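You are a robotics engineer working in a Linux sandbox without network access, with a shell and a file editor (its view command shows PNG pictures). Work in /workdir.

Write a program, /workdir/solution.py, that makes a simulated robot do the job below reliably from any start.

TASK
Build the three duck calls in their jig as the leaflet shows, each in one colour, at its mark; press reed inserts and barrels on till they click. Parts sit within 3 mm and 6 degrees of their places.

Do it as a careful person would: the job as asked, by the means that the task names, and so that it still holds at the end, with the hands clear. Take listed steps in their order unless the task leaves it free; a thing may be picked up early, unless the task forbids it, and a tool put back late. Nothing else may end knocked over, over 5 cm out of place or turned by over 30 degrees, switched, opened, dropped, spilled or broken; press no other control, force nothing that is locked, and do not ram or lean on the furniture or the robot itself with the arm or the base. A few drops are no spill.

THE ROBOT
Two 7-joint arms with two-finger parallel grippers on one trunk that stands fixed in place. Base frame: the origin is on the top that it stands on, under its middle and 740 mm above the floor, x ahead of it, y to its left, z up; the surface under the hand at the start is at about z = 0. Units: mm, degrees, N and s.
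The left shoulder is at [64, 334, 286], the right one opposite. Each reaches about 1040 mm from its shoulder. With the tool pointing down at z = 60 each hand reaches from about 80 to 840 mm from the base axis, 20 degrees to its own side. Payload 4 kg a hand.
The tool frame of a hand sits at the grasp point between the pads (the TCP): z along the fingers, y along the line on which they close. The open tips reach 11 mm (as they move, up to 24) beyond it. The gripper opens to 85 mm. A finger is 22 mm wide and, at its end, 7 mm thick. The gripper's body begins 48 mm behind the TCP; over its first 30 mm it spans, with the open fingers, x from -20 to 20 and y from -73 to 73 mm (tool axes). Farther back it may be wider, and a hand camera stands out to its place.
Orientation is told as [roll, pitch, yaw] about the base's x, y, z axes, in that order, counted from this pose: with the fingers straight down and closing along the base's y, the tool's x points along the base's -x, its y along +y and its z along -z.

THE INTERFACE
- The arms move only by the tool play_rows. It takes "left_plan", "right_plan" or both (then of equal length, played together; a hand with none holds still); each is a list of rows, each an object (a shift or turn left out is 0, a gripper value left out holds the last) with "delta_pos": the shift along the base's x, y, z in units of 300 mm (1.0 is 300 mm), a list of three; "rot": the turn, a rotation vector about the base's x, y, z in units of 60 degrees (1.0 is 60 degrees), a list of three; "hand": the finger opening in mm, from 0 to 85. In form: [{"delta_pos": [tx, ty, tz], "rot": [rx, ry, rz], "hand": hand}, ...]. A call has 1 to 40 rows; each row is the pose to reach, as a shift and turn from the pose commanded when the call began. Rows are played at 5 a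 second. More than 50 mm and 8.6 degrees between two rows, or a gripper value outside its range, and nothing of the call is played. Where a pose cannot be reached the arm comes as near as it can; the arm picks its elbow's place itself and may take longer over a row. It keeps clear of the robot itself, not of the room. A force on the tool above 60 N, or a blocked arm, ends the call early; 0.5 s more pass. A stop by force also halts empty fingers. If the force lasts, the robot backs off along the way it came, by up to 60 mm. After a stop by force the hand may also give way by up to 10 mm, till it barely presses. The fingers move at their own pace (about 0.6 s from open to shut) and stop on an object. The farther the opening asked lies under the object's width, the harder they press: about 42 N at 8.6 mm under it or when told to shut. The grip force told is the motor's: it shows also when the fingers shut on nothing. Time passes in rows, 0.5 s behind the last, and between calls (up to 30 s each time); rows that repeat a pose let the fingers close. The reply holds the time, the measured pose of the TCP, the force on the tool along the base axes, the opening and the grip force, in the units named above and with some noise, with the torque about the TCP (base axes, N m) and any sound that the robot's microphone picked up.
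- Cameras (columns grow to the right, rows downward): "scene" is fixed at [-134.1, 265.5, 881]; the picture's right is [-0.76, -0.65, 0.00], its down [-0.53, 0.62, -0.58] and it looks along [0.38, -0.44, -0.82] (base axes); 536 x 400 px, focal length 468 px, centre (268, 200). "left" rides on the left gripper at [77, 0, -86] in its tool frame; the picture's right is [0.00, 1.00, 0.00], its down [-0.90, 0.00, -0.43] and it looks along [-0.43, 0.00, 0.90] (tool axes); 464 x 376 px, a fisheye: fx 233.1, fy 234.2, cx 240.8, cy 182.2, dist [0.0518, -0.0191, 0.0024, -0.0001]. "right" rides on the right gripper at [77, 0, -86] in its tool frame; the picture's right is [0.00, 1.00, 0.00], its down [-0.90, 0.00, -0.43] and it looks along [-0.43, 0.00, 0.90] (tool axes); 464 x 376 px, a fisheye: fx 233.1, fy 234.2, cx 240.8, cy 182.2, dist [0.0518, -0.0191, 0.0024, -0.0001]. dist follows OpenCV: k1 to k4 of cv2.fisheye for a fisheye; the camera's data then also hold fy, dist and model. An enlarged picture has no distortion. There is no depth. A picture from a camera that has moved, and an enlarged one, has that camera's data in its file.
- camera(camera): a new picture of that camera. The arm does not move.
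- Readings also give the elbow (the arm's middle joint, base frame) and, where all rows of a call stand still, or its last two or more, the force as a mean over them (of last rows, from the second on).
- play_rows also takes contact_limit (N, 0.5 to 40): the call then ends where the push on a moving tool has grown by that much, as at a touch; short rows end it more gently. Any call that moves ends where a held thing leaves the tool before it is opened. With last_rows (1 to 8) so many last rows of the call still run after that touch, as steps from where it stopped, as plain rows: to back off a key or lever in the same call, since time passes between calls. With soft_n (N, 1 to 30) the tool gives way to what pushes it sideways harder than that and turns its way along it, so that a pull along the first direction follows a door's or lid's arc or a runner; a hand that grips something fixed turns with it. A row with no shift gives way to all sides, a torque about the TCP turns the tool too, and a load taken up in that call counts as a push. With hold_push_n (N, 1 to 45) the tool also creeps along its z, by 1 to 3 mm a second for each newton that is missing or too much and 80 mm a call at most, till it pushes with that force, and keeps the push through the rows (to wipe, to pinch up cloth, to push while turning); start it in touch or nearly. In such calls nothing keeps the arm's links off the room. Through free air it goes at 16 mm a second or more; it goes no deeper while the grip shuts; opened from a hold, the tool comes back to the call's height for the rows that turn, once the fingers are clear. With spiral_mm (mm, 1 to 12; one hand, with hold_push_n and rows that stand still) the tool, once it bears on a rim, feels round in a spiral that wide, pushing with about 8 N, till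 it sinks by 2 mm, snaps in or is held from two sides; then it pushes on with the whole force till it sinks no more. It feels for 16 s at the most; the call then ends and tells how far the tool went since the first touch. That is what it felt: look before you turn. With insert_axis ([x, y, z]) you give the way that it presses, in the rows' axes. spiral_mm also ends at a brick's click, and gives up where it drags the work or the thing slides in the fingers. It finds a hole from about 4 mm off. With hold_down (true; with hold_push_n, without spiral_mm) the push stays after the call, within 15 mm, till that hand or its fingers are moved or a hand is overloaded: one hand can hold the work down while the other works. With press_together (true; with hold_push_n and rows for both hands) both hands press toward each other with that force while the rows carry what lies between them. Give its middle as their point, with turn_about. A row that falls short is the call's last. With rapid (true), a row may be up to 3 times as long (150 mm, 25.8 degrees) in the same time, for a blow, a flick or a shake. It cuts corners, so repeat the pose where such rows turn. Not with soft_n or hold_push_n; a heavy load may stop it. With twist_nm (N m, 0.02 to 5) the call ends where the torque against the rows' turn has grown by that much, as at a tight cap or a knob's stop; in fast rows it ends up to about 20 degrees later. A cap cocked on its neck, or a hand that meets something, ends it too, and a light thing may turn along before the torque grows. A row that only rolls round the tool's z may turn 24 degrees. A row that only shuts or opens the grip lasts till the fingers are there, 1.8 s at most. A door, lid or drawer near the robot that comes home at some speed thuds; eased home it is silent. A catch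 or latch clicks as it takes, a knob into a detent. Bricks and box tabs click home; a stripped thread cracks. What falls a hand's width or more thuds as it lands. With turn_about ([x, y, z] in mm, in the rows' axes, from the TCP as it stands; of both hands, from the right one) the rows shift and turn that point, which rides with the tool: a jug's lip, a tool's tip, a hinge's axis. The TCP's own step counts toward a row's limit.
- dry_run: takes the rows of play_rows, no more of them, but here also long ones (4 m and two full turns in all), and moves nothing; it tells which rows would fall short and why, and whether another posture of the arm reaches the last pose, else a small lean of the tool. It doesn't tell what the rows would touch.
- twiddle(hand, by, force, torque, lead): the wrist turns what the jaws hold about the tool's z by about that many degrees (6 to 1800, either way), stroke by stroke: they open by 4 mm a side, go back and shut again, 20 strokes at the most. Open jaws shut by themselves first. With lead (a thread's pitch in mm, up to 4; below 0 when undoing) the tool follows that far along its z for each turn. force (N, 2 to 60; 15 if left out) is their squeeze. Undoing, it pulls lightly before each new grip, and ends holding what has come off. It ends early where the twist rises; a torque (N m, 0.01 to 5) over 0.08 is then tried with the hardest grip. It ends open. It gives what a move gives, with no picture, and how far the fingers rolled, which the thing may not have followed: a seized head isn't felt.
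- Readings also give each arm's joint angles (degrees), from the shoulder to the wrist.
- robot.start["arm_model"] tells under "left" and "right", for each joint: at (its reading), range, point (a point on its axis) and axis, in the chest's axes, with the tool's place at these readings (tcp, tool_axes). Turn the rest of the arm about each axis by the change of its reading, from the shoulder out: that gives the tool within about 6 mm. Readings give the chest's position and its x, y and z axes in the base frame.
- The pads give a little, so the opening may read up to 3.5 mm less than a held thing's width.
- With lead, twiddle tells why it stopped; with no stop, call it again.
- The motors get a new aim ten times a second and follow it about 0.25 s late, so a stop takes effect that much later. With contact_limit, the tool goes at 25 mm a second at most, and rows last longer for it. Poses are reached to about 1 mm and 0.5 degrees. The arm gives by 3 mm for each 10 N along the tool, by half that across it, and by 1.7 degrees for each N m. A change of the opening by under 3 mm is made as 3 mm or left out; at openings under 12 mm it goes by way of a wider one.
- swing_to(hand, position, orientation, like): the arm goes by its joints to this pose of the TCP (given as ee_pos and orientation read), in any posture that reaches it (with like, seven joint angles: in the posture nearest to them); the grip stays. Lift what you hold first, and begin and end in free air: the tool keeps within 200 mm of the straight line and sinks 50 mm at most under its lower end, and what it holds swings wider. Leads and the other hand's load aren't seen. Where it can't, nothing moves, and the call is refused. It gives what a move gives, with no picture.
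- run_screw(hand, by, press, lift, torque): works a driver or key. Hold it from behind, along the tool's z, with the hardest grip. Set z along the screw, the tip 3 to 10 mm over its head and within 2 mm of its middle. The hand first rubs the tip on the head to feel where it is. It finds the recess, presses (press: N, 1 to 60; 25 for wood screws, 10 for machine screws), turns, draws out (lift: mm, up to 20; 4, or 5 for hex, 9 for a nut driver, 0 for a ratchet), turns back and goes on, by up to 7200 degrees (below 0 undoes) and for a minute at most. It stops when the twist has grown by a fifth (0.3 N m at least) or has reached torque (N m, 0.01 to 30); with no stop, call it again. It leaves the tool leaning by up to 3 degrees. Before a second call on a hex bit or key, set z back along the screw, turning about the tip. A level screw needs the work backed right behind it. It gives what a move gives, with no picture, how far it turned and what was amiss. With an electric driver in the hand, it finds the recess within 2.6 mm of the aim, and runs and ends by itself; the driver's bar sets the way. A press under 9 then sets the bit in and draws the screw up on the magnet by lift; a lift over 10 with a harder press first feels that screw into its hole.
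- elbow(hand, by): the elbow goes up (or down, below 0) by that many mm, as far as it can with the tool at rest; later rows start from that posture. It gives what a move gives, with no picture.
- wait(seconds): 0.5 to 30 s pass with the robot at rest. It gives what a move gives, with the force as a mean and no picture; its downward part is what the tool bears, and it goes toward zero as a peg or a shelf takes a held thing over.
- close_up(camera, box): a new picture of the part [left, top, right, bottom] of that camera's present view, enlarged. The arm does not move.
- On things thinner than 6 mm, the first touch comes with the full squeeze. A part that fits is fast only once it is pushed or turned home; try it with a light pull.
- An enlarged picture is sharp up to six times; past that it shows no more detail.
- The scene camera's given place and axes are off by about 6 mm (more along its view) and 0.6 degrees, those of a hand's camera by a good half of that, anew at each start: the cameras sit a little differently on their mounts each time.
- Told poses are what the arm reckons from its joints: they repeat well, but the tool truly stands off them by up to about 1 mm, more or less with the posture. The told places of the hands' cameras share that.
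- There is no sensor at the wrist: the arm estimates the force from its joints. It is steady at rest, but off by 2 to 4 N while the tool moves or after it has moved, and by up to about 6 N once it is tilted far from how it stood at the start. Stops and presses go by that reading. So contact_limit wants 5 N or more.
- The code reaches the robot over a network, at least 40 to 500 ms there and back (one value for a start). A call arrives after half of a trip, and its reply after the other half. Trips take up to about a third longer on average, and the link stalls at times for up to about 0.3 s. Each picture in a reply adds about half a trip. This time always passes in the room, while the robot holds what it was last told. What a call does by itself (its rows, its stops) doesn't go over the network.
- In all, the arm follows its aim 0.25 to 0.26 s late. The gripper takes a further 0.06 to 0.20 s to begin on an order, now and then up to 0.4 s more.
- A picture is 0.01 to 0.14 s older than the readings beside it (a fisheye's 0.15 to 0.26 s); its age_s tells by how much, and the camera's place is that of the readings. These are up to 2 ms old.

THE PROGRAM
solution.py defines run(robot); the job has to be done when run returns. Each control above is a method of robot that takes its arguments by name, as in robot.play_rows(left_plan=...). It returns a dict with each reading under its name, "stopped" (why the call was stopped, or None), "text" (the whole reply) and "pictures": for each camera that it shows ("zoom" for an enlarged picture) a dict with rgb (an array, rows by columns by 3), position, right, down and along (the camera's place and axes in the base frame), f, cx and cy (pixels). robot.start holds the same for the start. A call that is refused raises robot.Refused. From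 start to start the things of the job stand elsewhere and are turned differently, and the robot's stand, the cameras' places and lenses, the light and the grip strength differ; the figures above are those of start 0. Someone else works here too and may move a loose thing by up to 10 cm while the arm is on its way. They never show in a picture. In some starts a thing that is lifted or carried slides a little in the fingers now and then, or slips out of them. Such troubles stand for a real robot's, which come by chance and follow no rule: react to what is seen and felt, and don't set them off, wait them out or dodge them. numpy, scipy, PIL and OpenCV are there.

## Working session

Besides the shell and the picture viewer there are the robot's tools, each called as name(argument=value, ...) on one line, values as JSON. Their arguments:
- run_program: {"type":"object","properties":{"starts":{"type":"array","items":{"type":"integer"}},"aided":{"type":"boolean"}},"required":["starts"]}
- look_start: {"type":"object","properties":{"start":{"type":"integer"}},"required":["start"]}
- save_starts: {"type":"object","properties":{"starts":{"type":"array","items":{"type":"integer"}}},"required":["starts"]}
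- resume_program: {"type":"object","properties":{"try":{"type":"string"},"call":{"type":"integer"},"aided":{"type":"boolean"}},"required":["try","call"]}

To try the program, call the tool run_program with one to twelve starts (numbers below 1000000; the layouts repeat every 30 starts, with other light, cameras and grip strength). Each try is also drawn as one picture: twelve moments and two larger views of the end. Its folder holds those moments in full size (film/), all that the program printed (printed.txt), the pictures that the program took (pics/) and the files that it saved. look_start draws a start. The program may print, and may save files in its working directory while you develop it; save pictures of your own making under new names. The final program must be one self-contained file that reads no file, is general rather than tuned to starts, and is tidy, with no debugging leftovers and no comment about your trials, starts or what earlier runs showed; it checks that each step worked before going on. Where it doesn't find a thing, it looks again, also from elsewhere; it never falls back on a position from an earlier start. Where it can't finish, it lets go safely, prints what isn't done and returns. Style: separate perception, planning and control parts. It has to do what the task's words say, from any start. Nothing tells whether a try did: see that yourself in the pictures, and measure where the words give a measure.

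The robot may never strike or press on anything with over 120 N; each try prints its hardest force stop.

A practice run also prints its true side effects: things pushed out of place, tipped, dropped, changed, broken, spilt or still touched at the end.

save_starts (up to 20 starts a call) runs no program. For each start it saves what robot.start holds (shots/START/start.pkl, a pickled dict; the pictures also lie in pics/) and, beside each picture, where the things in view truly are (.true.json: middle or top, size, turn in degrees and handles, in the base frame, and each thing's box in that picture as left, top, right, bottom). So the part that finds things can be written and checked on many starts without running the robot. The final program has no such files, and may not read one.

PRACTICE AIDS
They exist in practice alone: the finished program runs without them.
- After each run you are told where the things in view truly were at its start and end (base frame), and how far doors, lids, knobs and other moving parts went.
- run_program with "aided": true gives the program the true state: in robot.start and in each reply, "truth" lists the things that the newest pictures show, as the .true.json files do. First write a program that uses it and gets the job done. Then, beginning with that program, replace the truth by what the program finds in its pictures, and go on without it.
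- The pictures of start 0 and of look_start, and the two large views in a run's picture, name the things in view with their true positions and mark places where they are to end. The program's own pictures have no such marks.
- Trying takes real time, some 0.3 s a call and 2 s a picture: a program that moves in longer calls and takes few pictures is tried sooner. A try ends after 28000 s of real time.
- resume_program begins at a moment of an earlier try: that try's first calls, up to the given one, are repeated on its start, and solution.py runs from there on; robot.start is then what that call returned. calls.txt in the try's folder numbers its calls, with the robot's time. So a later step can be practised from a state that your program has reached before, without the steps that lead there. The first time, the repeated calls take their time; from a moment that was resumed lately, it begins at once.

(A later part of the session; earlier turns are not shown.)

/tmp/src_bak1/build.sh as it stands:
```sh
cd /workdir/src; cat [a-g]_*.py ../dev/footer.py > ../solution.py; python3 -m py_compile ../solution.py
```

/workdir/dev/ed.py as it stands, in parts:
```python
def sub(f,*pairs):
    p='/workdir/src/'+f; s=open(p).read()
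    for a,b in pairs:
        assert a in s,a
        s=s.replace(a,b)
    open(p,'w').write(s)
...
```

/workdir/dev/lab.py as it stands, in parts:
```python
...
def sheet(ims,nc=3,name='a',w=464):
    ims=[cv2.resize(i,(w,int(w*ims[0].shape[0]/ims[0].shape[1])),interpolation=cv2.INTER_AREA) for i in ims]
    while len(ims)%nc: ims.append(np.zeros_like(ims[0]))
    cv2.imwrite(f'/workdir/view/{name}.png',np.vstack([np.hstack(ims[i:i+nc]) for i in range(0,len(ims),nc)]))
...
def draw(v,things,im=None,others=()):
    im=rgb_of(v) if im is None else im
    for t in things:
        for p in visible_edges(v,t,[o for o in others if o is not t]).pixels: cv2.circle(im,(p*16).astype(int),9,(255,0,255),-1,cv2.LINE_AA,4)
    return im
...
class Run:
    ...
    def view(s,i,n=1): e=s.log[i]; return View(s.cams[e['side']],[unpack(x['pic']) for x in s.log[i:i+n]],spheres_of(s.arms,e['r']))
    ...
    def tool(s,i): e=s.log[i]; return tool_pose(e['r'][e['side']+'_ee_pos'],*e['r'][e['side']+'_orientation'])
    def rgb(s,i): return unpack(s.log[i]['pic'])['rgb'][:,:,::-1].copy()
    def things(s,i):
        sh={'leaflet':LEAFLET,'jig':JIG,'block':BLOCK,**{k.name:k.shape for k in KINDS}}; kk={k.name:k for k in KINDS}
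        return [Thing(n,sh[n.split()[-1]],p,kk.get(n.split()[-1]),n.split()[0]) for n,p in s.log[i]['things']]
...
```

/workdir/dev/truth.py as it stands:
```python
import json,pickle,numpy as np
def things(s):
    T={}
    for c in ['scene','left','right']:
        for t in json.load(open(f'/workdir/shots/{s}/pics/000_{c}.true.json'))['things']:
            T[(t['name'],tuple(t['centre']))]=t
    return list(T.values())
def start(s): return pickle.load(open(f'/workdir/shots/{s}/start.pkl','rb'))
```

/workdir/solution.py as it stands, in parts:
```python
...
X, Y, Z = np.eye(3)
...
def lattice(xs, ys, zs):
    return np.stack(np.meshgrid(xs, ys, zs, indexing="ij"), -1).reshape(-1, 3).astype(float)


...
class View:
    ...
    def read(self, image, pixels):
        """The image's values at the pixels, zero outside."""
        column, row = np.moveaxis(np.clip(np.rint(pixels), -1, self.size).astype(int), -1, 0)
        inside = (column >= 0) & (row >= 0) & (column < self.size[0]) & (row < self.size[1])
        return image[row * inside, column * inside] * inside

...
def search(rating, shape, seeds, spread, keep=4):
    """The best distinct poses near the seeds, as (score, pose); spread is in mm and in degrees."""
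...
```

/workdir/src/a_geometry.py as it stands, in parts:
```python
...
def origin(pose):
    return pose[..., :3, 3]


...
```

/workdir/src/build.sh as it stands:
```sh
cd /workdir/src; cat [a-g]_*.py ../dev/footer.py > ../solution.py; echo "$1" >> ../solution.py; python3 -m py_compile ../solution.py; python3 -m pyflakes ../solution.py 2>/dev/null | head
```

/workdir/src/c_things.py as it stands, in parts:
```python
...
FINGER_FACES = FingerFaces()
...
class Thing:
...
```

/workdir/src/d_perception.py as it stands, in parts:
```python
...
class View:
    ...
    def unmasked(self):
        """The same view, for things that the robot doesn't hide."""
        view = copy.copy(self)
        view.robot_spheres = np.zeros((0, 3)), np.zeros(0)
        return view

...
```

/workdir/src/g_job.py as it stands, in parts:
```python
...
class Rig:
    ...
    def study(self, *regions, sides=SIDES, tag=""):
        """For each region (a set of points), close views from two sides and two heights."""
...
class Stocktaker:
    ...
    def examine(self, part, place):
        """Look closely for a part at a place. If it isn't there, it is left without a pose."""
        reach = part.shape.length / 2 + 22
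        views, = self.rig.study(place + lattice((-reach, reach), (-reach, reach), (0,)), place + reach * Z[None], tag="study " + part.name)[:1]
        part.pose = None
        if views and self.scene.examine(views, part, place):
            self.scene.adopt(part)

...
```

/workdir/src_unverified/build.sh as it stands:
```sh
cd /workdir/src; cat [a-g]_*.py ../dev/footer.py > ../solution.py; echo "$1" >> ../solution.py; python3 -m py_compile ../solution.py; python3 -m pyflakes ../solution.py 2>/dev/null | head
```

```bash
cd /workdir; cat dev/summ.py; cat dev/ed.py; cat dev/lab.py; cat dev/p1.py; ls runs | tail -5
```

```text
import sys,glob,re
for d in sorted(glob.glob(f'/workdir/runs/{sys.argv[1]}*')):
    T=open(d+'/notes.txt').read().split('\n== ')[1:]; out=[]
    for t in T:
        w=t.split(); n=len(re.findall(r'^lowered',t,re.M)); g=re.search(r'^grip (\S+)',t,re.M); dn=re.search(r'^done (\S+)',t,re.M)
        out.append(f"{w[1][:3]}{w[2][0].upper()}{float(w[3]):.0f} g{g and g[1]} x{n}"+(f" d{dn[1]}" if dn else '')+(' T' if 'TROUBLE' in t else ''))
    print(d.split('start')[1],'|'.join(out))
def sub(f,*pairs):
    p='/workdir/src/'+f; s=open(p).read()
    for a,b in pairs:
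        assert a in s,a
        s=s.replace(a,b)
    open(p,'w').write(s)
def between(f,a,b,new):
    p='/workdir/src/'+f; s=open(p).read(); i=s.index(a); j=s.index(b,i) if b else len(s)
    open(p,'w').write(s[:i]+new+s[j:])
import sys,time,glob,pickle,json; sys.path.insert(0,'/workdir/dev')
from truth import *
exec(''.join(open(f).read() for f in sorted(glob.glob('/workdir/src/[a-g]_*.py'))))
np.set_printoptions(precision=2,suppress=True,linewidth=170)
_s=open('/workdir/dev/plantest.py').read(); exec(_s[_s.index('def truthworld'):_s.index("if __name__")])
def truth_of(s):
    s%=30; return truthworld({(t['name'],tuple(t['centre'])):t for u in (s,s+30) if u<50 for t in things(u)}.values())
def unpack(p): p=dict(p); p['rgb']=cv2.imdecode(p['rgb'],1); return p
def rgb_of(v):
    a,b,l=(v.image+[*v.camera.table,np.log(150)]).transpose(2,0,1); g=l-.3*a+.1*b
    return (np.clip(np.exp(np.dstack([g-b,g,g+a]))-6,0,255)*v.filled[...,None]).astype(np.uint8)
def sheet(ims,nc=3,name='a',w=464):
    ims=[cv2.resize(i,(w,int(w*ims[0].shape[0]/ims[0].shape[1])),interpolation=cv2.INTER_AREA) for i in ims]
    while len(ims)%nc: ims.append(np.zeros_like(ims[0]))
    cv2.imwrite(f'/workdir/view/{name}.png',np.vstack([np.hstack(ims[i:i+nc]) for i in range(0,len(ims),nc)]))
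def spheres_of(arms,r):
    C,R=rod_spheres([*MAST,*(rod for h in SIDES for rod in arms[h].rods(np.array(r[h+'_joint angles']))[:4])])
    for h in SIDES:
        S=hand_spheres(r[h+'_grip_width']); C=np.vstack([C,placed(tool_pose(r[h+'_ee_pos'],*r[h+'_orientation']),S[:,:3])]); R=np.r_[R,S[:,3]]
    return C,R
def load_survey(run):
    st,out=pickle.load(open(run+'/survey.pkl','rb')); cams={h:Camera(h,st) for h in SIDES}; arms={h:ArmModel(h,st) for h in SIDES}
    for h in SIDES: cams[h].learn_table([unpack(p) for k,p,r in out if k==h])
    return [View(cams[out[i][0]],[unpack(p) for k,p,r in out[i:i+6]],spheres_of(arms,out[i][2])) for i in range(0,48,6)],cams
def draw(v,things,im=None,others=()):
    im=rgb_of(v) if im is None else im
    for t in things:
        for p in visible_edges(v,t,[o for o in others if o is not t]).pixels: cv2.circle(im,(p*16).astype(int),9,(255,0,255),-1,cv2.LINE_AA,4)
    return im
def note(*a): print(*[round(float(v), 2) if isinstance(v, (float, np.floating)) else v for v in a])
class Run:
    def __init__(s,d):
        s.start,s.log=pickle.load(open(glob.glob(f'/workdir/runs/{d}*')[0]+'/log.pkl','rb')); s.arms={h:ArmModel(h,s.start) for h in SIDES}; s.cams={h:Camera(h,s.start) for h in SIDES}
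        for e in s.log:
            if 'table' in e: s.cams[e['side']].table=e['table']; s.cams[e['side']].correction=e['corr']
    def tags(s,tag): return [i for i,e in enumerate(s.log) if e['tag']==tag]
    def view(s,i,n=1): e=s.log[i]; return View(s.cams[e['side']],[unpack(x['pic']) for x in s.log[i:i+n]],spheres_of(s.arms,e['r']))
    def survey(s,first=0): return [s.view(i,6) for i in range(first,first+48,6)]
    def tool(s,i): e=s.log[i]; return tool_pose(e['r'][e['side']+'_ee_pos'],*e['r'][e['side']+'_orientation'])
    def rgb(s,i): return unpack(s.log[i]['pic'])['rgb'][:,:,::-1].copy()
    def things(s,i):
        sh={'leaflet':LEAFLET,'jig':JIG,'block':BLOCK,**{k.name:k.shape for k in KINDS}}; kk={k.name:k for k in KINDS}
        return [Thing(n,sh[n.split()[-1]],p,kk.get(n.split()[-1]),n.split()[0]) for n,p in s.log[i]['things']]
QUIET=[False]
def note(*a):
    if not QUIET[0]: print(*[round(float(v), 2) if isinstance(v, (float, np.floating)) else v for v in a])
def gray(m): return cv2.cvtColor(m,cv2.COLOR_GRAY2BGR)
def survey_run(d,first=0):
    R=Run(d)
    for h in SIDES:
        if R.cams[h].table is None: R.cams[h].learn_table([unpack(e['pic']) for e in R.log[:48] if e['side']==h])
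    return R
from lab import *
def scene_of(s,R=None):
    W=truth_of(s); S=Scene(); S.sockets=dict(zip(COLOURS,SOCKETS))
    for t in W:
        if t.name=='leaflet': S.leaflet=t
        elif t.name=='block': S.block=t
        else:
            p=next((p for p in S.parts if p.kind is t.kind and p.colour==t.colour and p.pose is None),None)
            if p: p.pose=t.pose
    return S
if __name__=='__main__':
  for d in sys.argv[1:]:
    R=Run(d); s=int(d.split('start')[1]); S=scene_of(s); S.jig=R.things(R.tags('pick')[0])[1]
    J=Job.__new__(Job); J.scene=S
    class rig: planner=Planner(R.arms,S)
    J.rig=rig; out=[]; t0=time.time()
    for k in KINDS:
        for c in COLOURS:
            for _ in range(3):
                try: p=J.choose(k,c); plan,dl=J.plan(p,c,0)
                except Trouble as e: out.append('FAIL '+k.name); S.calls[c].append(p); break
                out.append(f"{k.name[:3]}{plan.side[0]}{plan.cost:.0f}"+('' if dl is Errand.put_on else f"({dl.__name__} {tool_angles(p.pose@plan.grip).round()} {origin(plan.goal).round()})")); p.pose=plan.goal
                if dl is Errand.put_on: S.calls[c].append(p); break
    print(s,*out,round(time.time()-t0))
023_start13
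023_start14
023_start15
023_start16
023_start9
```

```bash
cd /workdir/dev; cat > /tmp/e.py <<'EOF'
import sys; sys.path.insert(0,'/workdir/dev')
from ed import *
sub('g_job.py',("""        views, = self.rig.study(place + lattice((-reach, reach), (-reach, reach), (0,)), place + reach * Z[None], tag="study " + part.name)[:1]
""","""        views, = self.rig.study(place + lattice((-reach, reach), (-reach, reach), (-reach / 3, reach / 3)), tag="study " + part.name)
"""))
EOF
python3 /tmp/e.py
cat > summ.py <<'EOF'
import sys,glob,re
for d in sorted(glob.glob(f'/workdir/runs/{sys.argv[1]}*')):
    A=open(d+'/notes.txt').read(); T=A.split('\n== ')[1:]; out=[]
    for t in T:
        w=t.split(); n=len(re.findall(r'^lowered',t,re.M)); dn=re.search(r'^done (\S+)',t,re.M); dr=re.search(r'^DROP (\S+)',t,re.M)
        out.append(f"{w[1][:3]}{w[2][0].upper()}{float(w[3]):.0f}"+('' if w[4]=='put_on' else ':'+w[4])+(f" x{n}" if n>1 else '')+(f" d{dn[1]}" if dn and float(dn[1])<.9 else '')+(' '+dr[1] if dr else '')+(' T' if 'TROUBLE' in t else ''))
    print(d.split('start')[1],'|'.join(out))
    for l in A.split('\n'):
        if ('TROUBLE' in l and 'purpose' not in l) or 'Error' in l: print('    ',l[:150])
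EOF
sh ../src/build.sh; tail -3 ../solution.py
```

```text
    except Exception: note(traceback.format_exc()); print(traceback.format_exc()[-200:])
    pickle.dump((dict(robot.start), LOG), open('log.pkl', 'wb'))
```

run_program(starts=[17], aided=true)

```text
start 17: the program ran to its end; ended at 5196 s after 2211 calls; force stops 0; side effects: none; picture: runs/024_start17/film.png
truly, at the start (base frame, mm): orange call bell middle [472.0, 157.0, 37.0], turned -143.0 degrees; brass band middle [414.0, -11.0, 7.0], turned -139.0 degrees; green call bell middle [297.0, 422.0, 37.0], turned 86.0 degrees; brass band middle [394.0, -92.0, 7.0], turned 103.0 degrees; white call bell middle [423.0, 513.0, 37.0], turned -7.0 degrees; brass band middle [252.0, 124.0, 7.0], turned -107.0 degrees; orange reed insert middle [458.0, 276.0, 39.0], turned -66.0 degrees; orange call barrel middle [517.0, 20.0, 16.0], turned -146.0 degrees; green reed insert middle [438.0, 320.0, 39.0], turned -66.0 degrees; green call barrel middle [179.0, -200.0, 16.0], turned -167.0 degrees; white reed insert middle [418.0, 364.0, 39.0], turned -66.0 degrees; white call barrel middle [287.0, -169.0, 16.0], turned 6.0 degrees; reed block middle [438.0, 320.0, 10.0], turned -66.0 degrees; duck call set leaflet middle [659.0, 185.0, 133.0], turned -90.0 degrees
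truly, at the end (base frame, mm): orange call bell middle [358.0, 271.0, 45.0], turned -145.0 degrees; brass band middle [358.0, 184.0, 63.0], turned -139.0 degrees; green call bell middle [357.0, 184.0, 45.0], turned 84.0 degrees; brass band middle [358.0, 100.0, 63.0], turned 105.0 degrees; white call bell middle [359.0, 100.0, 45.0], turned 5.0 degrees; brass band middle [359.0, 270.0, 63.0], turned -108.0 degrees; orange reed insert middle [358.0, 271.0, 95.0], turned -95.0 degrees; orange call barrel middle [358.0, 270.0, 105.0], turned 106.0 degrees; green reed insert middle [357.0, 184.0, 95.0], turned -92.0 degrees; green call barrel middle [358.0, 186.0, 105.0], turned -45.0 degrees; white reed insert middle [481.0, -150.0, 8.0], turned 24.0 degrees; white call barrel middle [287.0, -169.0, 16.0], turned 6.0 degrees
white call: the white insert doesn't go on
white call: no way was found to bring the white insert to the jig
white call: no way was found to bring the white insert to the jig
white call: no way was found to bring the white insert to the jig
white call: no way was found to bring the white insert to the jig
white call: no way was found to bring the white insert to the jig
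green call: the green barrel isn't between the fingers
Not done: the orange call lacks its barrel.
Not done: the green call lacks its barrel.
Not done: the white call lacks its insert, barrel.
```

```bash
cd /workdir; python3 dev/summ.py 024; cut -c1-170 runs/024_start17/notes.txt | head -150
```

```text
17 belL2|belL4 x2|belL0|banR2 x2|banR2|banR1|insR5 x2|insL5|insL3 x18 T|insL17:lay_down T|barL3 x6|barL8:lay_down|barL4 T|barR1:press_home T
     TROUBLE 1194.8 the white insert doesn't go on
     TROUBLE 1407.7 no way was found to bring the white insert to the jig
     TROUBLE 1644.2 no way was found to bring the white insert to the jig
     TROUBLE 1975.5 no way was found to bring the white insert to the jig
     TROUBLE 2564.8 no way was found to bring the white insert to the jig
     TROUBLE 2871.5 no way was found to bring the white insert to the jig
     TROUBLE check ['orange barrel', 'green barrel']
     TROUBLE check ['orange barrel', 'green barrel']
     TROUBLE 4810.0 the green barrel isn't between the fingers
     TROUBLE check ['orange barrel', 'green barrel']
leaflet 0.46 [564.47 185.58   0.  ]
jig [0.84 0.41 0.15] [array([359.  , 188.38,   0.  ]), array([290.56, 189.53,   0.  ]), array([368.85, 237.72,   0.  ])]
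block 0.62
orange bell 0.71 0.58 [476.45 163.05   0.  ]
orange bell 0.39 0.15 [483.49  11.43   0.  ]
green bell 0.64 0.56 [294.39 417.27   0.  ]
green bell 0.44 0.12 [ 161.88 -209.83    0.  ]
white bell 0.63 0.44 [422.38 508.79   0.  ]
white bell 0.39 0.17 [ 262.54 -174.08    0.  ]
brass band 0.51 0.62 [247.25 120.89   0.  ]
brass band 0.47 0.64 [408.81  -9.74   0.  ]
brass band 0.43 0.73 [395.32 -88.11   0.  ]
brass band 0.32 0.08 [ 788.02 -420.8     0.  ]
orange barrel 0.73 0.76 [543.39  46.23  17.78]
orange barrel 0.49 0.25 [450.63 145.56  17.78]
green barrel 0.85 0.72 [ 221.48 -188.46   17.78]
green barrel 0.45 0.47 [ 239.06 -179.8    17.78]
white barrel 0.81 0.87 [ 246.27 -175.52   17.78]
white barrel 0.41 0.17 [417.46 493.02  17.78]
pic 48 jig t 164.6
pic 52 fingers t 189.7
fingers 0.42 [-0.    1.01 -1.08] [0.9, 0.97, 0.96, 0.97]
calibrated [-0.97 -2.29  0.11  0.03  0.04 -2.33  4.09 -0.92 -6.72  0.17  0.09  0.69] [358.12 186.06   0.11] -0.24
misfit 0.21
pic 53 jig t 212.4
pic 57 fingers t 238.8
fingers 0.46 [-0.   -3.31 -1.67] [0.86, 0.96, 0.87, 0.92]
calibrated [-0.28 -3.06  0.04  0.03  0.03 -1.09 -1.22 -1.61  0.12 -0.33 -0.14 -0.63] [358.84 185.31   0.04] 1.0
misfit 0.2
block 0.82
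orange bell 0.89 0.61 [470.39 158.7    0.  ]
orange bell 0.36 0.16 [486.97   9.37   0.  ]
green bell 0.86 0.57 [299.26 422.53   0.  ]
green bell 0.43 0.18 [ 211.08 -202.03    0.  ]
white bell 0.64 0.43 [425.58 515.19   0.  ]
white bell 0.37 0.18 [ 263.45 -174.5     0.  ]
brass band 0.73 0.64 [412.41  -9.19   0.  ]
brass band 0.62 0.72 [392.16 -90.19   0.  ]
brass band 0.6 0.71 [249.04 123.58   0.  ]
brass band 0.27 0.0 [-51.55  49.94   0.  ]
orange barrel 0.73 0.85 [548.77  46.26  17.78]
orange barrel 0.53 0.23 [525.33 197.41  17.78]
green barrel 0.85 0.68 [ 220.66 -190.98   17.78]
green barrel 0.49 0.42 [ 240.31 -182.56   17.78]
white barrel 0.85 0.86 [ 244.46 -174.28   17.78]
white barrel 0.44 0.18 [419.85 497.36  17.78]
pic 58 block t 275.9
slots [0.68 0.   0.01 0.   0.61 0.01 0.   0.   0.65]
slot orange 1.03 [-0.6  -0.16  0.  ] -0.94 23.02
slot green 1.09 [0.2 0.4 0. ] 1.09 25.05
slot white 1.15 [0.29 0.48 0.  ] 0.07 24.03
likely white bell [(0.65, array([426., 513.,  37.])), (0.34, array([-86., 156.,  16.])), (0.32, array([-82., 310.,  16.])), (0.31, array([ 430., -717.,   16.]))]
pic 62 study white bell t 318.4
examine white bell [0.71 0.42 0.39 0.38] [1.01 0.44 0.42 1.04 0.45 0.47] 1.03 (array([423.45, 514.1 ,  36.84]), array([-0.,  0.,  1.]), array([ 0.95,  0.32, -0.  ]))
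== orange bell left 1.71 put_on [ 0.  0. 90.] [ 0.    0.   90.38]
pic 66 pick t 361.2
near orange bell 1.18 [1.12 0.01 0.  ] [0. 0. 0.]
grip 19.7 [-0.25 -0.37  0.79] [-0.2  0.2  0.3]
pic 67 hover t 379.4
held 0.64 [ 1.36 -0.12  0.34] slid 0.68 [-0.    0.1   0.02] [0.09 0.   0.  ]
jig 0.82 [0.98 0.27 0.  ]
lowered [ 0.21 -0.26  0.24] [0.5 0.4 0.7]
pressed 3 [ 2.03 -0.38 -0.05] [-1.6 -0.2 14. ] False
pic 68 done t 400.4
done 1.23
home? [0. 0. 0.] 0.0 0.0
== green bell left 3.56 put_on [   0.  -15. -150.] [   0.    -15.   -149.62]
pic 69 pick t 412.3
near green bell 1.22 [-0.94  0.72  0.  ] [0. 0. 0.]
grip 19.7 [-0.8  -0.15  0.25] [-0.2  1.2 -0.3]
pic 70 hover t 430.5
held 0.39 [-1.5  -0.1  -0.01] slid 0.38 [-0.36 -0.17 -0.5 ] [ 0.12 -0.2   0.  ]
jig 0.85 [-0.71  1.1   0.  ]
  heard 439.9 None stopped in row 4 (left hand): the force on the tool changed by as much as was asked; the commanded pose now li
lowered [ 1.28  0.08 13.05] [-1.5  0.2 -0.1]
pressed 2 [ 0.61  1.4  12.95] [-3.   0.3  9.9] False
pic 71 hover t 444.8
held 0.32 [0.12 0.92 0.21] slid 0.42 [-3.51 -0.8   0.29] [-1.9   3.23  0.  ]
jig 0.81 [-1.13  1.09  0.  ]
lowered [-0.21 -0.07  0.19] [ 0.4 -0.1  0.5]
pressed 3 [-0.47  0.64 -0.9 ] [-1.1 -0.5 13.5] False
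pic 72 done t 465.6
done 1.33
home? [0. 0. 0.] 0.0 0.0
== white bell left 0.27 put_on [   0.16   -0.09 -145.66] [   0.      0.   -134.18]
pic 73 pick t 475.0
near white bell 0.95 [-0.95  0.63  0.  ] [-0. -0. -0.]
grip 19.1 [ 0.31  0.43 -0.15] [-0.4  0.2 -1.2]
pic 74 hover t 495.9
held 0.25 [0.05 0.95 0.47] slid 0.44 [0.91 1.   4.11] [-0.99  0.95  0.  ]
jig 0.89 [-1.6   1.02  0.  ]
lowered [0.29 0.08 0.21] [-1.4  1.1  1.3]
pressed 2 [-0.6   0.4  -0.19] [-1.9  1.2  9.2] False
pic 75 done t 514.3
done 1.16
home? [0. 0. 0.] 0.0 0.0
pic 76 check t 531.1
verify orange bell 1.03
home? [0.74 0.36 0.74] 1.02 0.0
verify green bell 1.02
home? [0.46 1.94 0.06] 0.83 0.0
verify white bell 0.84
home? [-1.05 -0.42 -0.16] 1.5 0.0
== brass band right 1.92 put_on [ 0.  0. 30.] [ 0.    0.   30.38]
pic 88 pick t 584.9
near brass band 1.24 [2.08 0.16 0.  ] [0. 0. 0.]
grip 31.3 [0.37 0.54 0.86] [0.9 0.7 0.6]
pic 89 hover t 603.0
held 0.59 [-0.93  1.38 -0.27] slid 0.72 [-0.47 -0.3   0.47] [-0.52  0.87 -0.  ]
jig 0.79 [ 0.13 -0.39  0.  ]
  heard 612.6 None stopped in row 11 (right hand): the force on the tool changed by as much as was asked; the commanded pose now 
lowered [-0.15  0.54  5.55] [0.1 0.1 2.5]
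pressed 3 [-0.05  1.38  5.65] [-0.8 -1.1  9.4] False
pic 90 hover t 619.0
held 0.61 [ 0.16 -0.02  0.06] slid 0.66 [-0.11 -0.07  0.09] [-0.23  0.38  0.  ]
jig 0.76 [ 0.31 -0.18  0.  ]
lowered [ 0.17  0.23 -0.02] [ 0.5 -1.   1.6]
pressed 4 [ 0.93  0.54 -0.42] [ 0.3 -2.3 10.8] False
pic 91 done t 641.5
done 1.32
home? [0. 0. 0.] 0.0 0.0
== brass band right 1.58 put_on [0. 0. 0.] [0.   0.   0.38]
pic 92 pick t 653.4
near brass band 1.27 [ 1.41 -0.08  0.  ] [0. 0. 0.]
grip 31.6 [-0.05  0.57  0.66] [ 0.1 -2.  -1. ]
pic 93 hover t 671.5
held 0.62 [-0.26  1.27 -0.2 ] slid 0.68 [-0.02  0.08 -0.01] [-0.    0.14 -0.  ]
jig 0.77 [ 0.21 -0.23  0.  ]
lowered [0.12 0.14 0.1 ] [-2.2  0.8  0.3]
pressed 4 [ 1.03  0.96 -0.6 ] [-3.1 -1.4 11. ] False
pic 94 done t 693.9
done 1.29
home? [0. 0. 0.] 0.0 0.0
== brass band right 0.99 put_on [ 0.  0. 90.] [ 0.    0.   90.38]
pic 95 pick t 716.8
near brass band 1.19 [ 0.55 -1.51  0.  ] [0. 0. 0.]
grip 31.6 [-0.43  0.39  0.36] [-1.5 -2.   0.3]
pic 96 hover t 735.1
held 0.64 [-1.12 -0.03 -0.15] slid 0.68 [-0.05 -0.1   0.05] [-0.42 -0.   -0.  ]
jig 0.65 [-1.  -1.1  0. ]
lowered [0.04 0.17 0.24] [-0.1  0.3  1.1]
pressed 3 [-1.11 -0.13 -0.35] [-1.5 -2.3 10.6] False
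pic 97 done t 754.4
done 1.21
home? [0. 0. 0.] 0.0 0.0
pic 98 check t 779.6
verify brass band 1.01
home? [ 1.95  0.61 -0.32] 2.03 0.0
verify brass band 0.74
home? [ 0.26  0.21 -1.08] 1.77 0.0
```

View /workdir/runs/024_start17/film.png

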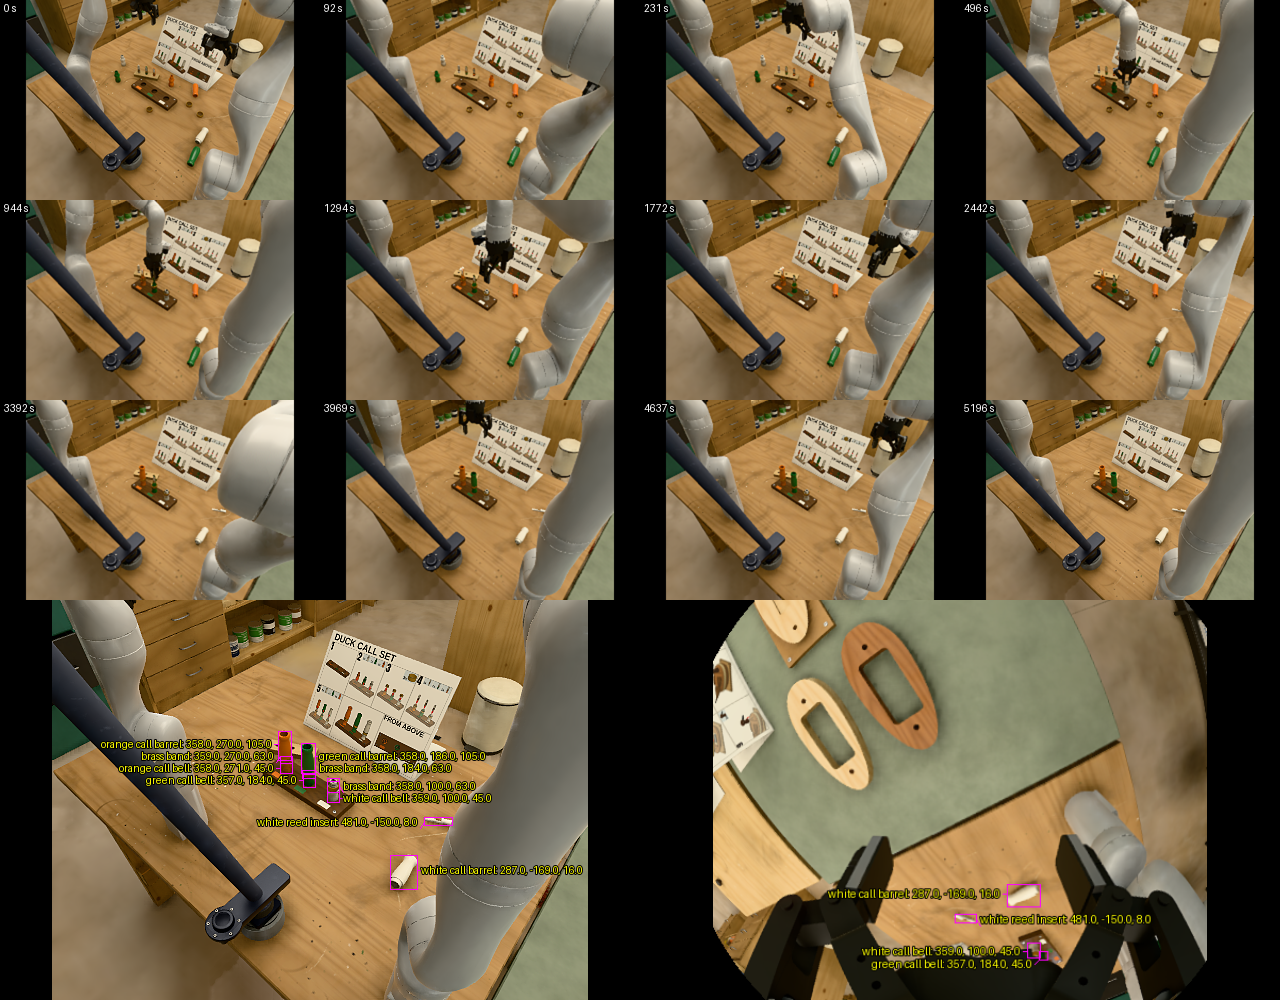

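```bash
cd /workdir; cut -c1-190 runs/024_start17/notes.txt | sed -n '151,$p' | grep -v -E '^(orange|green|white|brass) (bell|band|barrel) |^leaflet|^block|heard.*None stopped' | head -230
```

```text
verify brass band 1.06
home? [-1.01  0.98 -0.03] 2.73 0.0
== orange insert right 4.98 put_on [  0.   -15.    23.96] [  0.   -15.     0.38]
pic 110 pick t 832.9
near orange insert 1.22 [-0.15 -0.12  0.  ] [0.   0.   0.92]
grip 15.1 [-0.39 -0.12  0.53] [ 0.4 -1.7  0.7]
pic 111 hover t 850.9
held 0.41 [-0.16  1.79  0.23] slid 0.58 [-1.62 -0.12  2.24] [-0.   -2.75 -0.  ]
jig 0.76 [ 0.97 -0.24  0.  ]
lowered [ 0.84  0.62 24.5 ] [-0.3  0.4  0. ]
pressed 4 [ 2.34  1.12 24.91] [-0.3 -1.1 10.1] False
pic 112 hover t 867.8
held 0.49 [0.92 0.01 1.53] slid 0.54 [-0.24  0.04 -0.02] [-0.    0.38 -0.  ]
jig 0.71 [ 0.86 -0.25  0.  ]
lowered [-0.34  0.03 12.01] [-0.9 -0.2  0.4]
  heard 890.8 snap None
pressed 10 [0.98 1.43 1.53] [-2.6 -1.4 13.7] True
pic 113 done t 899.4
done 1.18
home? [0. 0. 0.] 0.0 0.0
== green insert left 4.52 put_on [   0.      0.   -156.04] [   0.      0.   -179.62]
pic 114 pick t 919.9
near green insert 1.2 [-0.71  1.1   0.  ] [ 0.    0.   -0.16]
grip 15.9 [ 0.59 -0.16  0.37] [ 0.7 -0.2  0.5]
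pic 115 hover t 938.3
held 0.27 [-0.35  0.88  0.29] slid 0.45 [-1.1   1.44 -2.37] [ 0.01 -1.28 -0.  ]
jig 0.9 [-0.39  0.89  0.  ]
lowered [ 0.47  0.43 11.19] [-1.2 -0.8  1.2]
  heard 961.5 snap None
pressed 10 [ 0.16  0.5  -2.11] [-2.1  0.5 15.6] True
pic 116 done t 968.4
done 1.39
home? [0. 0. 0.] 0.0 0.0
== white insert left 2.53 put_on [   0.      0.   -156.04] [   0.      0.   -179.62]
pic 117 pick t 979.8
near white insert 1.17 [-0.87  1.74  0.  ] [0.   0.   0.44]
grip 15.9 [ 0.06  0.06 -0.13] [0. 1. 0.]
pic 118 hover t 998.4
held 0.26 [-1.3  -0.53  0.19] slid 0.47 [2.76 1.58 4.37] [ 0.   1.8 -0. ]
jig 0.88 [-0.75  0.91  0.  ]
lowered [ 0.25 -0.2  26.42] [ 0.3  0.7 -4.1]
pressed 4 [ 1.22 -0.11 25.73] [-0.4  1.  10.5] False
pic 119 hover t 1014.8
held 0.33 [ 0.79 -0.34 -0.51] slid 0.41 [ 1.05 -0.06 -6.17] [-0.01 -6.09  0.  ]
jig 0.88 [-0.55  1.04  0.  ]
lowered [ 0.2  -0.32 21.99] [0.1 0.9 0.3]
pressed 3 [-0.11  0.63 21.8 ] [-1.5  1.4 12.9] False
lowered [ 0.08 -0.09 22.09] [ 0.  -0.5  0.8]
pressed 2 [ 1.63  0.72 21.99] [-1.2  0.5  9.4] False
lowered [ 0.31 -0.67 21.9 ] [-0.3  1.   0.2]
pressed 3 [ 0.89  1.94 21.8 ] [-1.9  1.4 12.4] False
lowered [ 0.51 -0.47 22.  ] [-0.1 -0.6  1.1]
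pressed 2 [-0.91  2.24 22.  ] [-1.2  0.1  9.3] False
lowered [-0.08 -0.16 22.08] [0.6 0.1 0.4]
pressed 2 [-2.03  0.46 21.98] [-1.2  1.2  9.8] False
lowered [ 0.79 -0.63 22.  ] [-0.5  0.1  0.5]
pressed 3 [-0.61 -1.93 21.8 ] [-2.1  0.4 12.6] False
lowered [ 0.19 -0.83 22.  ] [-0.1  0.1  0.8]
pressed 2 [ 0.39 -1.93 21.8 ] [-1.3  0.1  9.2] False
pic 120 hover t 1085.2
held 0.33 [ 0.37 -0.23 -0.11] slid 0.39 [-5.86  0.03  2.58] [-0.04  6.41 -0.  ]
jig 0.77 [-0.69  1.08  0.  ]
lowered [ 0.28  0.04 21.69] [-0.8  0.2  1.5]
pressed 2 [ 2.79  0.69 21.59] [-0.4  0.7  9.5] False
lowered [ 0.34 -0.35 21.9 ] [0.6 0.1 0.1]
pressed 3 [ 2.35  2.39 21.8 ] [-1.3  1.5 12.8] False
lowered [ 0.65 -0.24 22.09] [0.  0.3 0.1]
pressed 3 [ 1.35  3.69 22.  ] [-1.7  1.2 13. ] False
lowered [ 0.1  -0.43 22.29] [-0.7  0.   0.8]
pressed 2 [-1.43  3.62 22.2 ] [-1.6 -0.4  9.3] False
lowered [ 0.63 -0.87 21.98] [-0.2 -0.2  0.5]
pressed 2 [-2.33  1.97 21.9 ] [-1.1  0.5  9.4] False
lowered [ 0.28 -0.01 22.09] [-0.1  0.2  0.9]
pressed 2 [-3.41  0.85 22.09] [-1.7  1.7  9.7] False
lowered [ 0.68  0.41 22.26] [-0.7  0.2 -0.1]
pressed 3 [-2.17 -0.65 22.07] [-2.2  1.2 13.2] False
lowered [ 0.29 -0.46 22.2 ] [ 0.2 -1.6 -0.1]
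pressed 3 [-1.45 -2.9  22.  ] [-1.8 -0.2 13. ] False
lowered [-0.27 -0.13 21.9 ] [ 0.9 -0.4  1.2]
pressed 2 [ 0.15 -2.46 21.7 ] [ 0.1 -0.2  9.4] False
lowered [ 0.11 -0.81 21.67] [-0.2 -0.1  1. ]
pressed 2 [ 2.35 -1.84 21.47] [-1.   0.3  9.6] False
TROUBLE 1194.8 the white insert doesn't go on
pic 169 block t 1342.5
slots [0.   0.   0.03 0.   0.   0.03 0.   0.   0.02]
slot white 0.37 [-0.44  0.84  0.  ] 16.92 -139.35
likely white insert [(0.64, array([461., 381.,  29.])), (0.55, array([424., 362.,  29.])), (0.5, array([718., -13.,   8.])), (0.44, array([ 282., -706.,    8.]))]
pic 173 study white insert t 1385.0
examine white insert [0.78 0.6  0.59 0.53] [0.75 0.75 0.73 0.9  0.98 0.78] 0.96 (array([457.66, 382.99,  18.07]), array([ 0.84,  0.4 , -0.36]), array([0.25, 0.3 , 0.92]))
TROUBLE 1407.7 no way was found to bring the white insert to the jig
pic 225 block t 1579.2
slots [0.   0.   0.02 0.   0.   0.03 0.   0.   0.02]
slot white 0.38 [ 0.53 -0.63  0.  ] 14.92 -141.36
likely white insert [(0.66, array([460., 385.,  29.])), (0.55, array([424., 362.,  29.])), (0.5, array([718., -15.,   8.])), (0.41, array([382., 309.,  35.]))]
pic 229 study white insert t 1621.5
examine white insert [0.64 0.6  0.59 0.54] [0.76 0.75 0.72 0.98 0.86 0.94] 0.91 (array([457.15, 383.16,  18.02]), array([ 0.82,  0.4 , -0.4 ]), array([ 0.46, -0.07,  0.88]))
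TROUBLE 1644.2 no way was found to bring the white insert to the jig
pic 281 block t 1807.2
slots [0.   0.   0.03 0.   0.   0.03 0.   0.   0.03]
slot white 0.38 [-0.33  0.81  0.  ] 15.93 39.74
likely white insert [(0.67, array([461., 384.,  29.])), (0.55, array([425., 361.,  29.])), (0.5, array([718., -14.,   8.])), (0.42, array([381., 309.,  35.]))]
pic 285 study white insert t 1849.6
examine white insert [0.78 0.62 0.6  0.59] [0.88 0.83 0.78 0.91 0.95 0.8 ] 0.94 (array([457.5 , 383.14,  19.03]), array([ 0.84,  0.4 , -0.36]), array([-0.48,  0.27, -0.83]))
== white insert left 16.62 lay_down [-0.   21.03 25.18] [ -0.     3.   115.18]
pic 289 pick t 1910.3
near white insert 1.01 [ 0.7  -1.37 -0.  ] [ 1.56  0.73 -0.58]
grip 16.5 [-0.15 -0.68 -0.55] [ 0.2 -0.5  0.2]
pic 290 study white insert t 1955.0
examine white insert [0.83 0.57 0.57 0.53] [0.88 0.88 0.84 0.93 0.92 0.82] 0.93 (array([ 482.16, -150.31,    8.59]), array([-0.45,  0.89, -0.  ]), array([-0.11, -0.05,  0.99]))
TROUBLE 1975.5 no way was found to bring the white insert to the jig
pic 342 block t 2160.6
slots [0.   0.   0.02 0.   0.   0.03 0.   0.   0.04]
slot white 0.39 [ 0.61 -1.2   0.  ] -13.82 -170.03
likely white insert [(0.81, array([ 479., -147.,    8.])), (0.51, array([ 499., -185.,    8.])), (0.5, array([719., -12.,   8.])), (0.41, array([381., 309.,  35.]))]
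pic 346 study white insert t 2207.1
examine white insert [0.84 0.59 0.57 0.54] [0.9  0.81 0.79 0.83 0.82 0.8 ] 0.83 (array([ 482.13, -150.09,    8.01]), array([-0.44,  0.9 , -0.01]), array([-0.4 , -0.21, -0.89]))
examine white insert [0.84 0.59 0.49 0.35] [0.84 0.8  0.8  0.83 0.81 0.84] 0.87 (array([ 481.47, -150.41,    7.86]), array([-0.45,  0.89,  0.01]), array([-0.2 , -0.11,  0.97]))
examine white insert [0.34] [0.36 0.35 0.32 0.39 0.35 0.27] 0.39 (array([377.34, 310.51,  38.16]), array([-0.06, -0.16,  0.99]), array([-0.38, -0.91, -0.17]))
pic 406 block t 2491.1
slots [0.   0.   0.03 0.   0.   0.04 0.   0.   0.04]
slot white 0.4 [ 0.39 -0.91  0.  ] 77.28 100.93
likely white insert [(0.82, array([ 479., -147.,    8.])), (0.53, array([ 500., -187.,    8.])), (0.5, array([720., 387.,   8.])), (0.5, array([719., -13.,   8.]))]
pic 410 study white insert t 2542.3
examine white insert [0.84 0.58 0.57 0.53] [0.89 0.88 0.83 0.83 0.84 0.91] 0.95 (array([ 482.25, -150.49,    7.78]), array([-0.45,  0.89,  0.03]), array([-0.17, -0.12,  0.98]))
TROUBLE 2564.8 no way was found to bring the white insert to the jig
pic 462 block t 2753.6
slots [0.   0.   0.03 0.   0.   0.04 0.   0.   0.03]
slot white 0.37 [-0.51  0.85  0.  ] 7.23 30.92
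likely white insert [(0.81, array([ 479., -147.,    8.])), (0.51, array([ 499., -186.,    8.])), (0.49, array([718., -14.,   8.])), (0.43, array([ 282., -706.,    8.]))]
pic 466 study white insert t 2799.5
examine white insert [0.84 0.57 0.56 0.54] [0.84 0.82 0.81 0.84 0.82 0.81] 0.89 (array([ 482.3 , -150.56,    7.72]), array([-0.45,  0.89,  0.01]), array([-0.18, -0.1 ,  0.98]))
examine white insert [0.84 0.59 0.5  0.37] [1.02 1.   0.97 1.02 1.04 0.94] 1.04 (array([ 481.53, -150.54,    7.91]), array([-0.44,  0.9 , -0.02]), array([-0.19, -0.08,  0.98]))
TROUBLE 2871.5 no way was found to bring the white insert to the jig
pic 474 check t 2929.8
verify orange insert 0.99
home? [-0.01  1.49 -0.05] 0.71 3.72
verify green insert 0.92
home? [-2.84 -0.76  0.5 ] 2.53 0.45
pic 530 block t 3102.6
slots [0.   0.   0.02 0.   0.   0.03 0.   0.   0.04]
slot white 0.42 [ 0.81 -0.91  0.  ] -12.55 -168.75
likely white insert [(0.81, array([ 479., -147.,    8.])), (0.5, array([719., -13.,   8.])), (0.5, array([ 501., -183.,    8.])), (0.41, array([381., 310.,  35.]))]
pic 534 study white insert t 3147.0
examine white insert [0.83 0.57 0.56 0.56] [0.88 0.86 0.84 0.88 0.86 0.84] 0.92 (array([ 482.34, -150.42,    8.21]), array([-0.45,  0.89,  0.01]), array([-0.19, -0.11,  0.98]))
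== orange barrel left 2.55 put_on [  -0.     47.   -146.51] [ -0.   -45.   -89.62]
pic 538 pick t 3203.0
other end 0.63
near orange barrel 1.53 [0.2 1.3 0. ] [-0.   -0.   -0.14]
grip 32.5 [-1.12 -0.05  0.55] [ 0.1 -0.6  1.7]
pic 539 hover t 3224.0
held 0.49 [ 0.61 -2.26  0.04] slid 0.65 [ 0.02 -4.33 -1.13] [-5.1  -0.06 -0.  ]
jig 0.87 [-0.37  0.42  0.  ]
lowered [-0.69 -0.6  23.28] [ 0.1 -1.5  2.5]
pressed 2 [-0.62 -0.96 22.79] [-0.6 -1.8 11.2] False
pic 540 hover t 3241.0
held 0.59 [0.49 0.23 0.35] slid 0.64 [-0.12  4.28  1.34] [4.87 0.07 0.  ]
jig 0.81 [-0.08  0.23  0.  ]
lowered [ 0.03 -0.13 23.71] [0.2 0.  1.3]
pressed 2 [-0.39 -1.04 23.14] [-0.5 -2.1 10.7] False
lowered [ 0.01 -0.88 23.95] [0.5 1.1 3.3]
pressed 2 [ 0.98 -1.46 23.03] [-0.2 -1.  12.1] False
lowered [ 0.52 -0.04 66.45] [ 0.3 -1.   1. ]
pressed 2 [ 1.27  1.78 66.15] [ 0.6 -1.6 10.9] False
lowered [ 0.17 -0.12 66.41] [0.3 0.9 2.2]
pressed 2 [-1.05  1.61 66.01] [ 0.4 -0.1 12.8] False
lowered [-0.47 -1.58 15.75] [-0.3 -1.6  3.3]
  heard 3310.4 snap None
pressed 11 [-1.7  -2.08 -2.28] [ 0.1 -1.3 13.3] True
pic 541 done t 3316.3
done 1.13
home? [0. 0. 0.] 0.0 0.0
== green barrel left 7.8 lay_down [  -0.      2.   -166.23] [ -0.     2.   133.77]
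pic 542 pick t 3333.5
other end 0.68
near green barrel 1.17 [-1.47  1.85  0.  ] [-0.    0.   -1.24]
grip 32.8 [ 0.86 -0.05  0.14] [-0.2 -0.9  0.2]
pic 543 study green barrel t 3377.8
examine green barrel [0.89 0.51 0.47 0.39] [1.08 0.74 0.64 1.22 0.75 0.71] 1.14 (array([ 255.14, -314.22,   13.98]), array([-0.74,  0.68, -0.01]), array([ 0.01, -0.  , -1.  ]))
== green barrel left 4.06 put_on [ -0.    45.38 137.35] [ -0.  -45.   60.4]
pic 547 pick t 3422.1
other end 0.66
near green barrel 1.23 [ 1.   -0.19  0.  ] [ 0.    0.   -0.84]
grip 32.5 [-0.2   0.53  0.01] [ 0.2 -1.2  1.3]
pic 548 hover t 3443.1
held 0.41 [ 0.81 -0.45  0.34] slid 0.62 [-0.04 -0.77  1.76] [ 6.4  -3.63  0.  ]
jig 0.83 [-0.14  1.29  0.  ]
lowered [-0.48  1.24 16.11] [-0.4  2.6  2.2]
  heard 3468.5 snap None
pressed 10 [0.47 0.26 1.32] [-0.3  1.8 13.5] True
pic 549 done t 3475.8
done 1.48
home? [0. 0. 0.] 0.0 0.0
pic 550 check t 3488.8
verify orange barrel 0.92
home? [ 1.9   1.96 -2.44] 2.21 0.0
verify green barrel 0.85
home? [-2.45 -1.05 -2.88] 2.79 0.0
TROUBLE check ['orange barrel', 'green barrel']
pic 606 block t 3662.1
slots [0.   0.   0.02 0.   0.   0.04 0.   0.   0.03]
slot white 0.36 [ 0.63 -0.67  0.  ] 17.34 -138.9
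likely white insert [(0.81, array([ 479., -147.,    8.])), (0.51, array([ 499., -186.,    8.])), (0.5, array([717., -15.,   8.])), (0.41, array([381., 310.,  35.]))]
pic 610 study white insert t 3708.2
examine white insert [0.84 0.59 0.59 0.55] [0.96 0.91 0.9  0.94 0.94 0.93] 0.97 (array([ 482.43, -150.42,    7.92]), array([-0.45,  0.89,  0.01]), array([-0.19, -0.11,  0.98]))
likely orange barrel [(0.51, array([358., 271., 105.])), (0.27, array([ 272., -661.,   16.])), (0.19, array([ 247., -681.,   42.])), (0.16, array([ 309., -696.,   16.]))]
pic 614 study orange barrel t 3771.6
examine orange barrel [0.26 0.18 0.16 0.16] [0.87 0.84 0.8  0.84 0.85 0.88] 0.88 (array([358.18, 270.71, 101.97]), array([ 0.03, -0.04,  1.  ]), array([ 1.  ,  0.01, -0.03]))
examine orange barrel [0.32 0.29 0.28 0.28] [0.42 0.36 0.35 0.4  0.32 0.34] 0.39 (array([ 242.72, -690.44,   19.18]), array([-0.34, -0.94, -0.03]), array([ 0.01,  0.03, -1.  ]))
examine orange barrel [0.33 0.32 0.28 0.27] [0.38 0.38 0.37 0.38 0.37 0.33] 0.39 (array([ 277.6 , -672.68,   17.  ]), array([-0.99, -0.1 , -0.05]), array([ 0.05,  0.  , -1.  ]))
examine orange barrel [0.33 0.3  0.29 0.27] [0.43 0.37 0.35 0.4  0.37 0.38] 0.4 (array([ 314.7 , -715.58,   21.13]), array([-0.12,  0.99,  0.03]), array([-0.  ,  0.03, -1.  ]))
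likely green barrel [(0.45, array([358., 186., 117.])), (0.22, array([ 688., -437.,   16.])), (0.17, array([ 193., -441.,   16.])), (0.17, array([ 104., -445.,   16.]))]
pic 630 study green barrel t 3954.0
examine green barrel [0.2  0.17 0.16 0.16] [0.98 0.96 0.89 0.97 1.   0.91] 1.03 (array([358.79, 187.06, 102.22]), array([0.02, 0.03, 1.  ]), array([ 1.  ,  0.01, -0.02]))
home? [-0.72  0.12 -2.75] 2.18 0.0
pic 682 block t 4111.7
slots [0.   0.   0.02 0.   0.   0.04 0.   0.   0.04]
slot white 0.41 [-0.   -1.36  0.  ] 82.19 105.85
likely white insert [(0.82, array([ 479., -147.,    8.])), (0.53, array([ 499., -187.,    8.])), (0.5, array([720., 388.,   8.])), (0.5, array([715., -14.,   8.]))]
pic 686 study white insert t 4164.3
examine white insert [0.84 0.59 0.59 0.52] [0.8  0.79 0.79 0.85 0.87 0.78] 0.87 (array([ 482.4 , -150.45,    7.12]), array([-0.45,  0.9 ,  0.01]), array([-0.16, -0.1 ,  0.98]))
examine white insert [0.83 0.59 0.49 0.42] [0.9  0.88 0.83 0.83 0.89 0.85] 0.9 (array([ 481.41, -150.33,    7.09]), array([-0.45,  0.89, -0.02]), array([-0.2 , -0.08,  0.98]))
examine white insert [0.38 0.35 0.25 0.18] [1.17 1.13 1.09 1.17 1.03 1.08] 1.16 (array([734.5 , 391.34,  35.19]), array([0.01, 0.09, 1.  ]), array([-1.  ,  0.08,  0.  ]))
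likely orange barrel [(0.51, array([358., 271., 105.])), (0.31, array([ 270., -663.,   16.])), (0.24, array([ 240., -714.,   16.])), (0.16, array([ 325., -728.,   42.]))]
pic 696 study orange barrel t 4328.4
examine orange barrel [0.27 0.19 0.18 0.16] [0.96 0.89 0.83 0.9  0.88 0.88] 0.94 (array([357.5 , 271.04, 104.45]), array([ 0.  , -0.02,  1.  ]), array([ 1.  ,  0.01, -0.  ]))
home? [-0.44  1.31 -0.54] 1.29 0.0
likely green barrel [(0.45, array([358., 186., 117.])), (0.16, array([312., 269.,  16.]))]
pic 700 study green barrel t 4374.5
examine green barrel [0.2  0.18 0.17 0.16] [0.94 0.93 0.91 0.98 0.93 0.94] 0.98 (array([358.57, 187.14, 103.82]), array([0.01, 0.03, 1.  ]), array([ 1.  ,  0.01, -0.01]))
home? [-0.46  0.17 -1.16] 1.89 0.0
```

```bash
cd /workdir/dev; cat held.py; cat > t13.py <<'EOF'
from lab import *
R=Run('024_start17'); ims=[]
print(R.log[118]['truth'][:2])
for i in (52,57):
    v=R.view(i).unmasked(); ims.append(draw(v,[Thing('f',FINGER_FACES,R.tool(i))],R.rgb(i)))
for i in (118,119,111,539):
    v=R.view(i).unmasked(); T=R.things(i); tool=R.tool(i)
    ims.append(draw(v,[t for t in T if np.hypot(*(t.middle-origin(tool))[:2])<60 or t.name=='jig'],R.rgb(i),T))
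print(ims[0].shape); sheet(ims,3,w=460)
EOF
python3 t13.py
```

```text
from lab import *
def cases(pat):
    for d in sorted(glob.glob(f'/workdir/runs/{pat}*')):
        R=Run(d.split('/')[-1]); last=None
        for i,e in enumerate(R.log):
            if e['tag']=='hover' and R.log[i-1]['tag']!='hover':
                T=R.things(i); tool=R.tool(i); p=min([t for t in T if t.kind],key=lambda t:np.linalg.norm(t.middle-origin(tool)))
                tr=[t for t in e['truth'] or [] if p.kind.name in t['name']]; tr=min(tr,key=lambda t:np.linalg.norm(t['centre']-p.middle)) if tr else None
                yield d.split('start')[1],i,R,p,tool,tr
if __name__=='__main__':
  import lab; lab.note=lambda *a:0
  rng=np.random.default_rng(1)
  for s,i,R,p,tool,tr in cases(sys.argv[1]):
    if s=='8' or (len(sys.argv)>2 and p.kind.name not in sys.argv[2:]): continue
    v=R.view(i); F=tool@shift(15*Z); out=[]; ax=np.c_[np.cross(tool[:3,1],-Z),tool[:3,1],Z]
    for k in range(3):
        x=rng.uniform(-1,1,3)*(4,4,7)*(k>0); t=Thing(p.name,p.shape,F@shift((x[0],0,x[1]))@turn(Y,x[2])@inverse(F)@p.pose,p.kind,p.colour)
        q,sh=fit_held(v,t,tool,p.kind.grip_width); out.append([*((origin(q)-origin(p.pose))@ax),rotvec_between(p.pose,q)@tool[:3,1],sh])
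    out=np.array(out); np.set_printoptions(precision=1)
    print(s,i,p.name[:12],'true',tr and (tr['centre']-p.middle)@ax,tr and tr['tilt'],'fit',out[0],'dev',*(out[1:]-out[0])[:,[0,2,3]])
[{'name': 'orange call bell', 'centre': [358.0, 270.0, 45.0], 'size': [32.0, 32.0, 74.0], 'yaw': -142.0, 'tilt': 0, 'foot_top_z': [8.0, 82.0]}, {'name': 'brass band', 'centre': [358.0, 184.0, 63.0], 'size': [32.0, 32.0, 14.0], 'yaw': -137.0, 'tilt': 0, 'foot_top_z': [56.0, 70.0]}]
(464, 464, 3)
```

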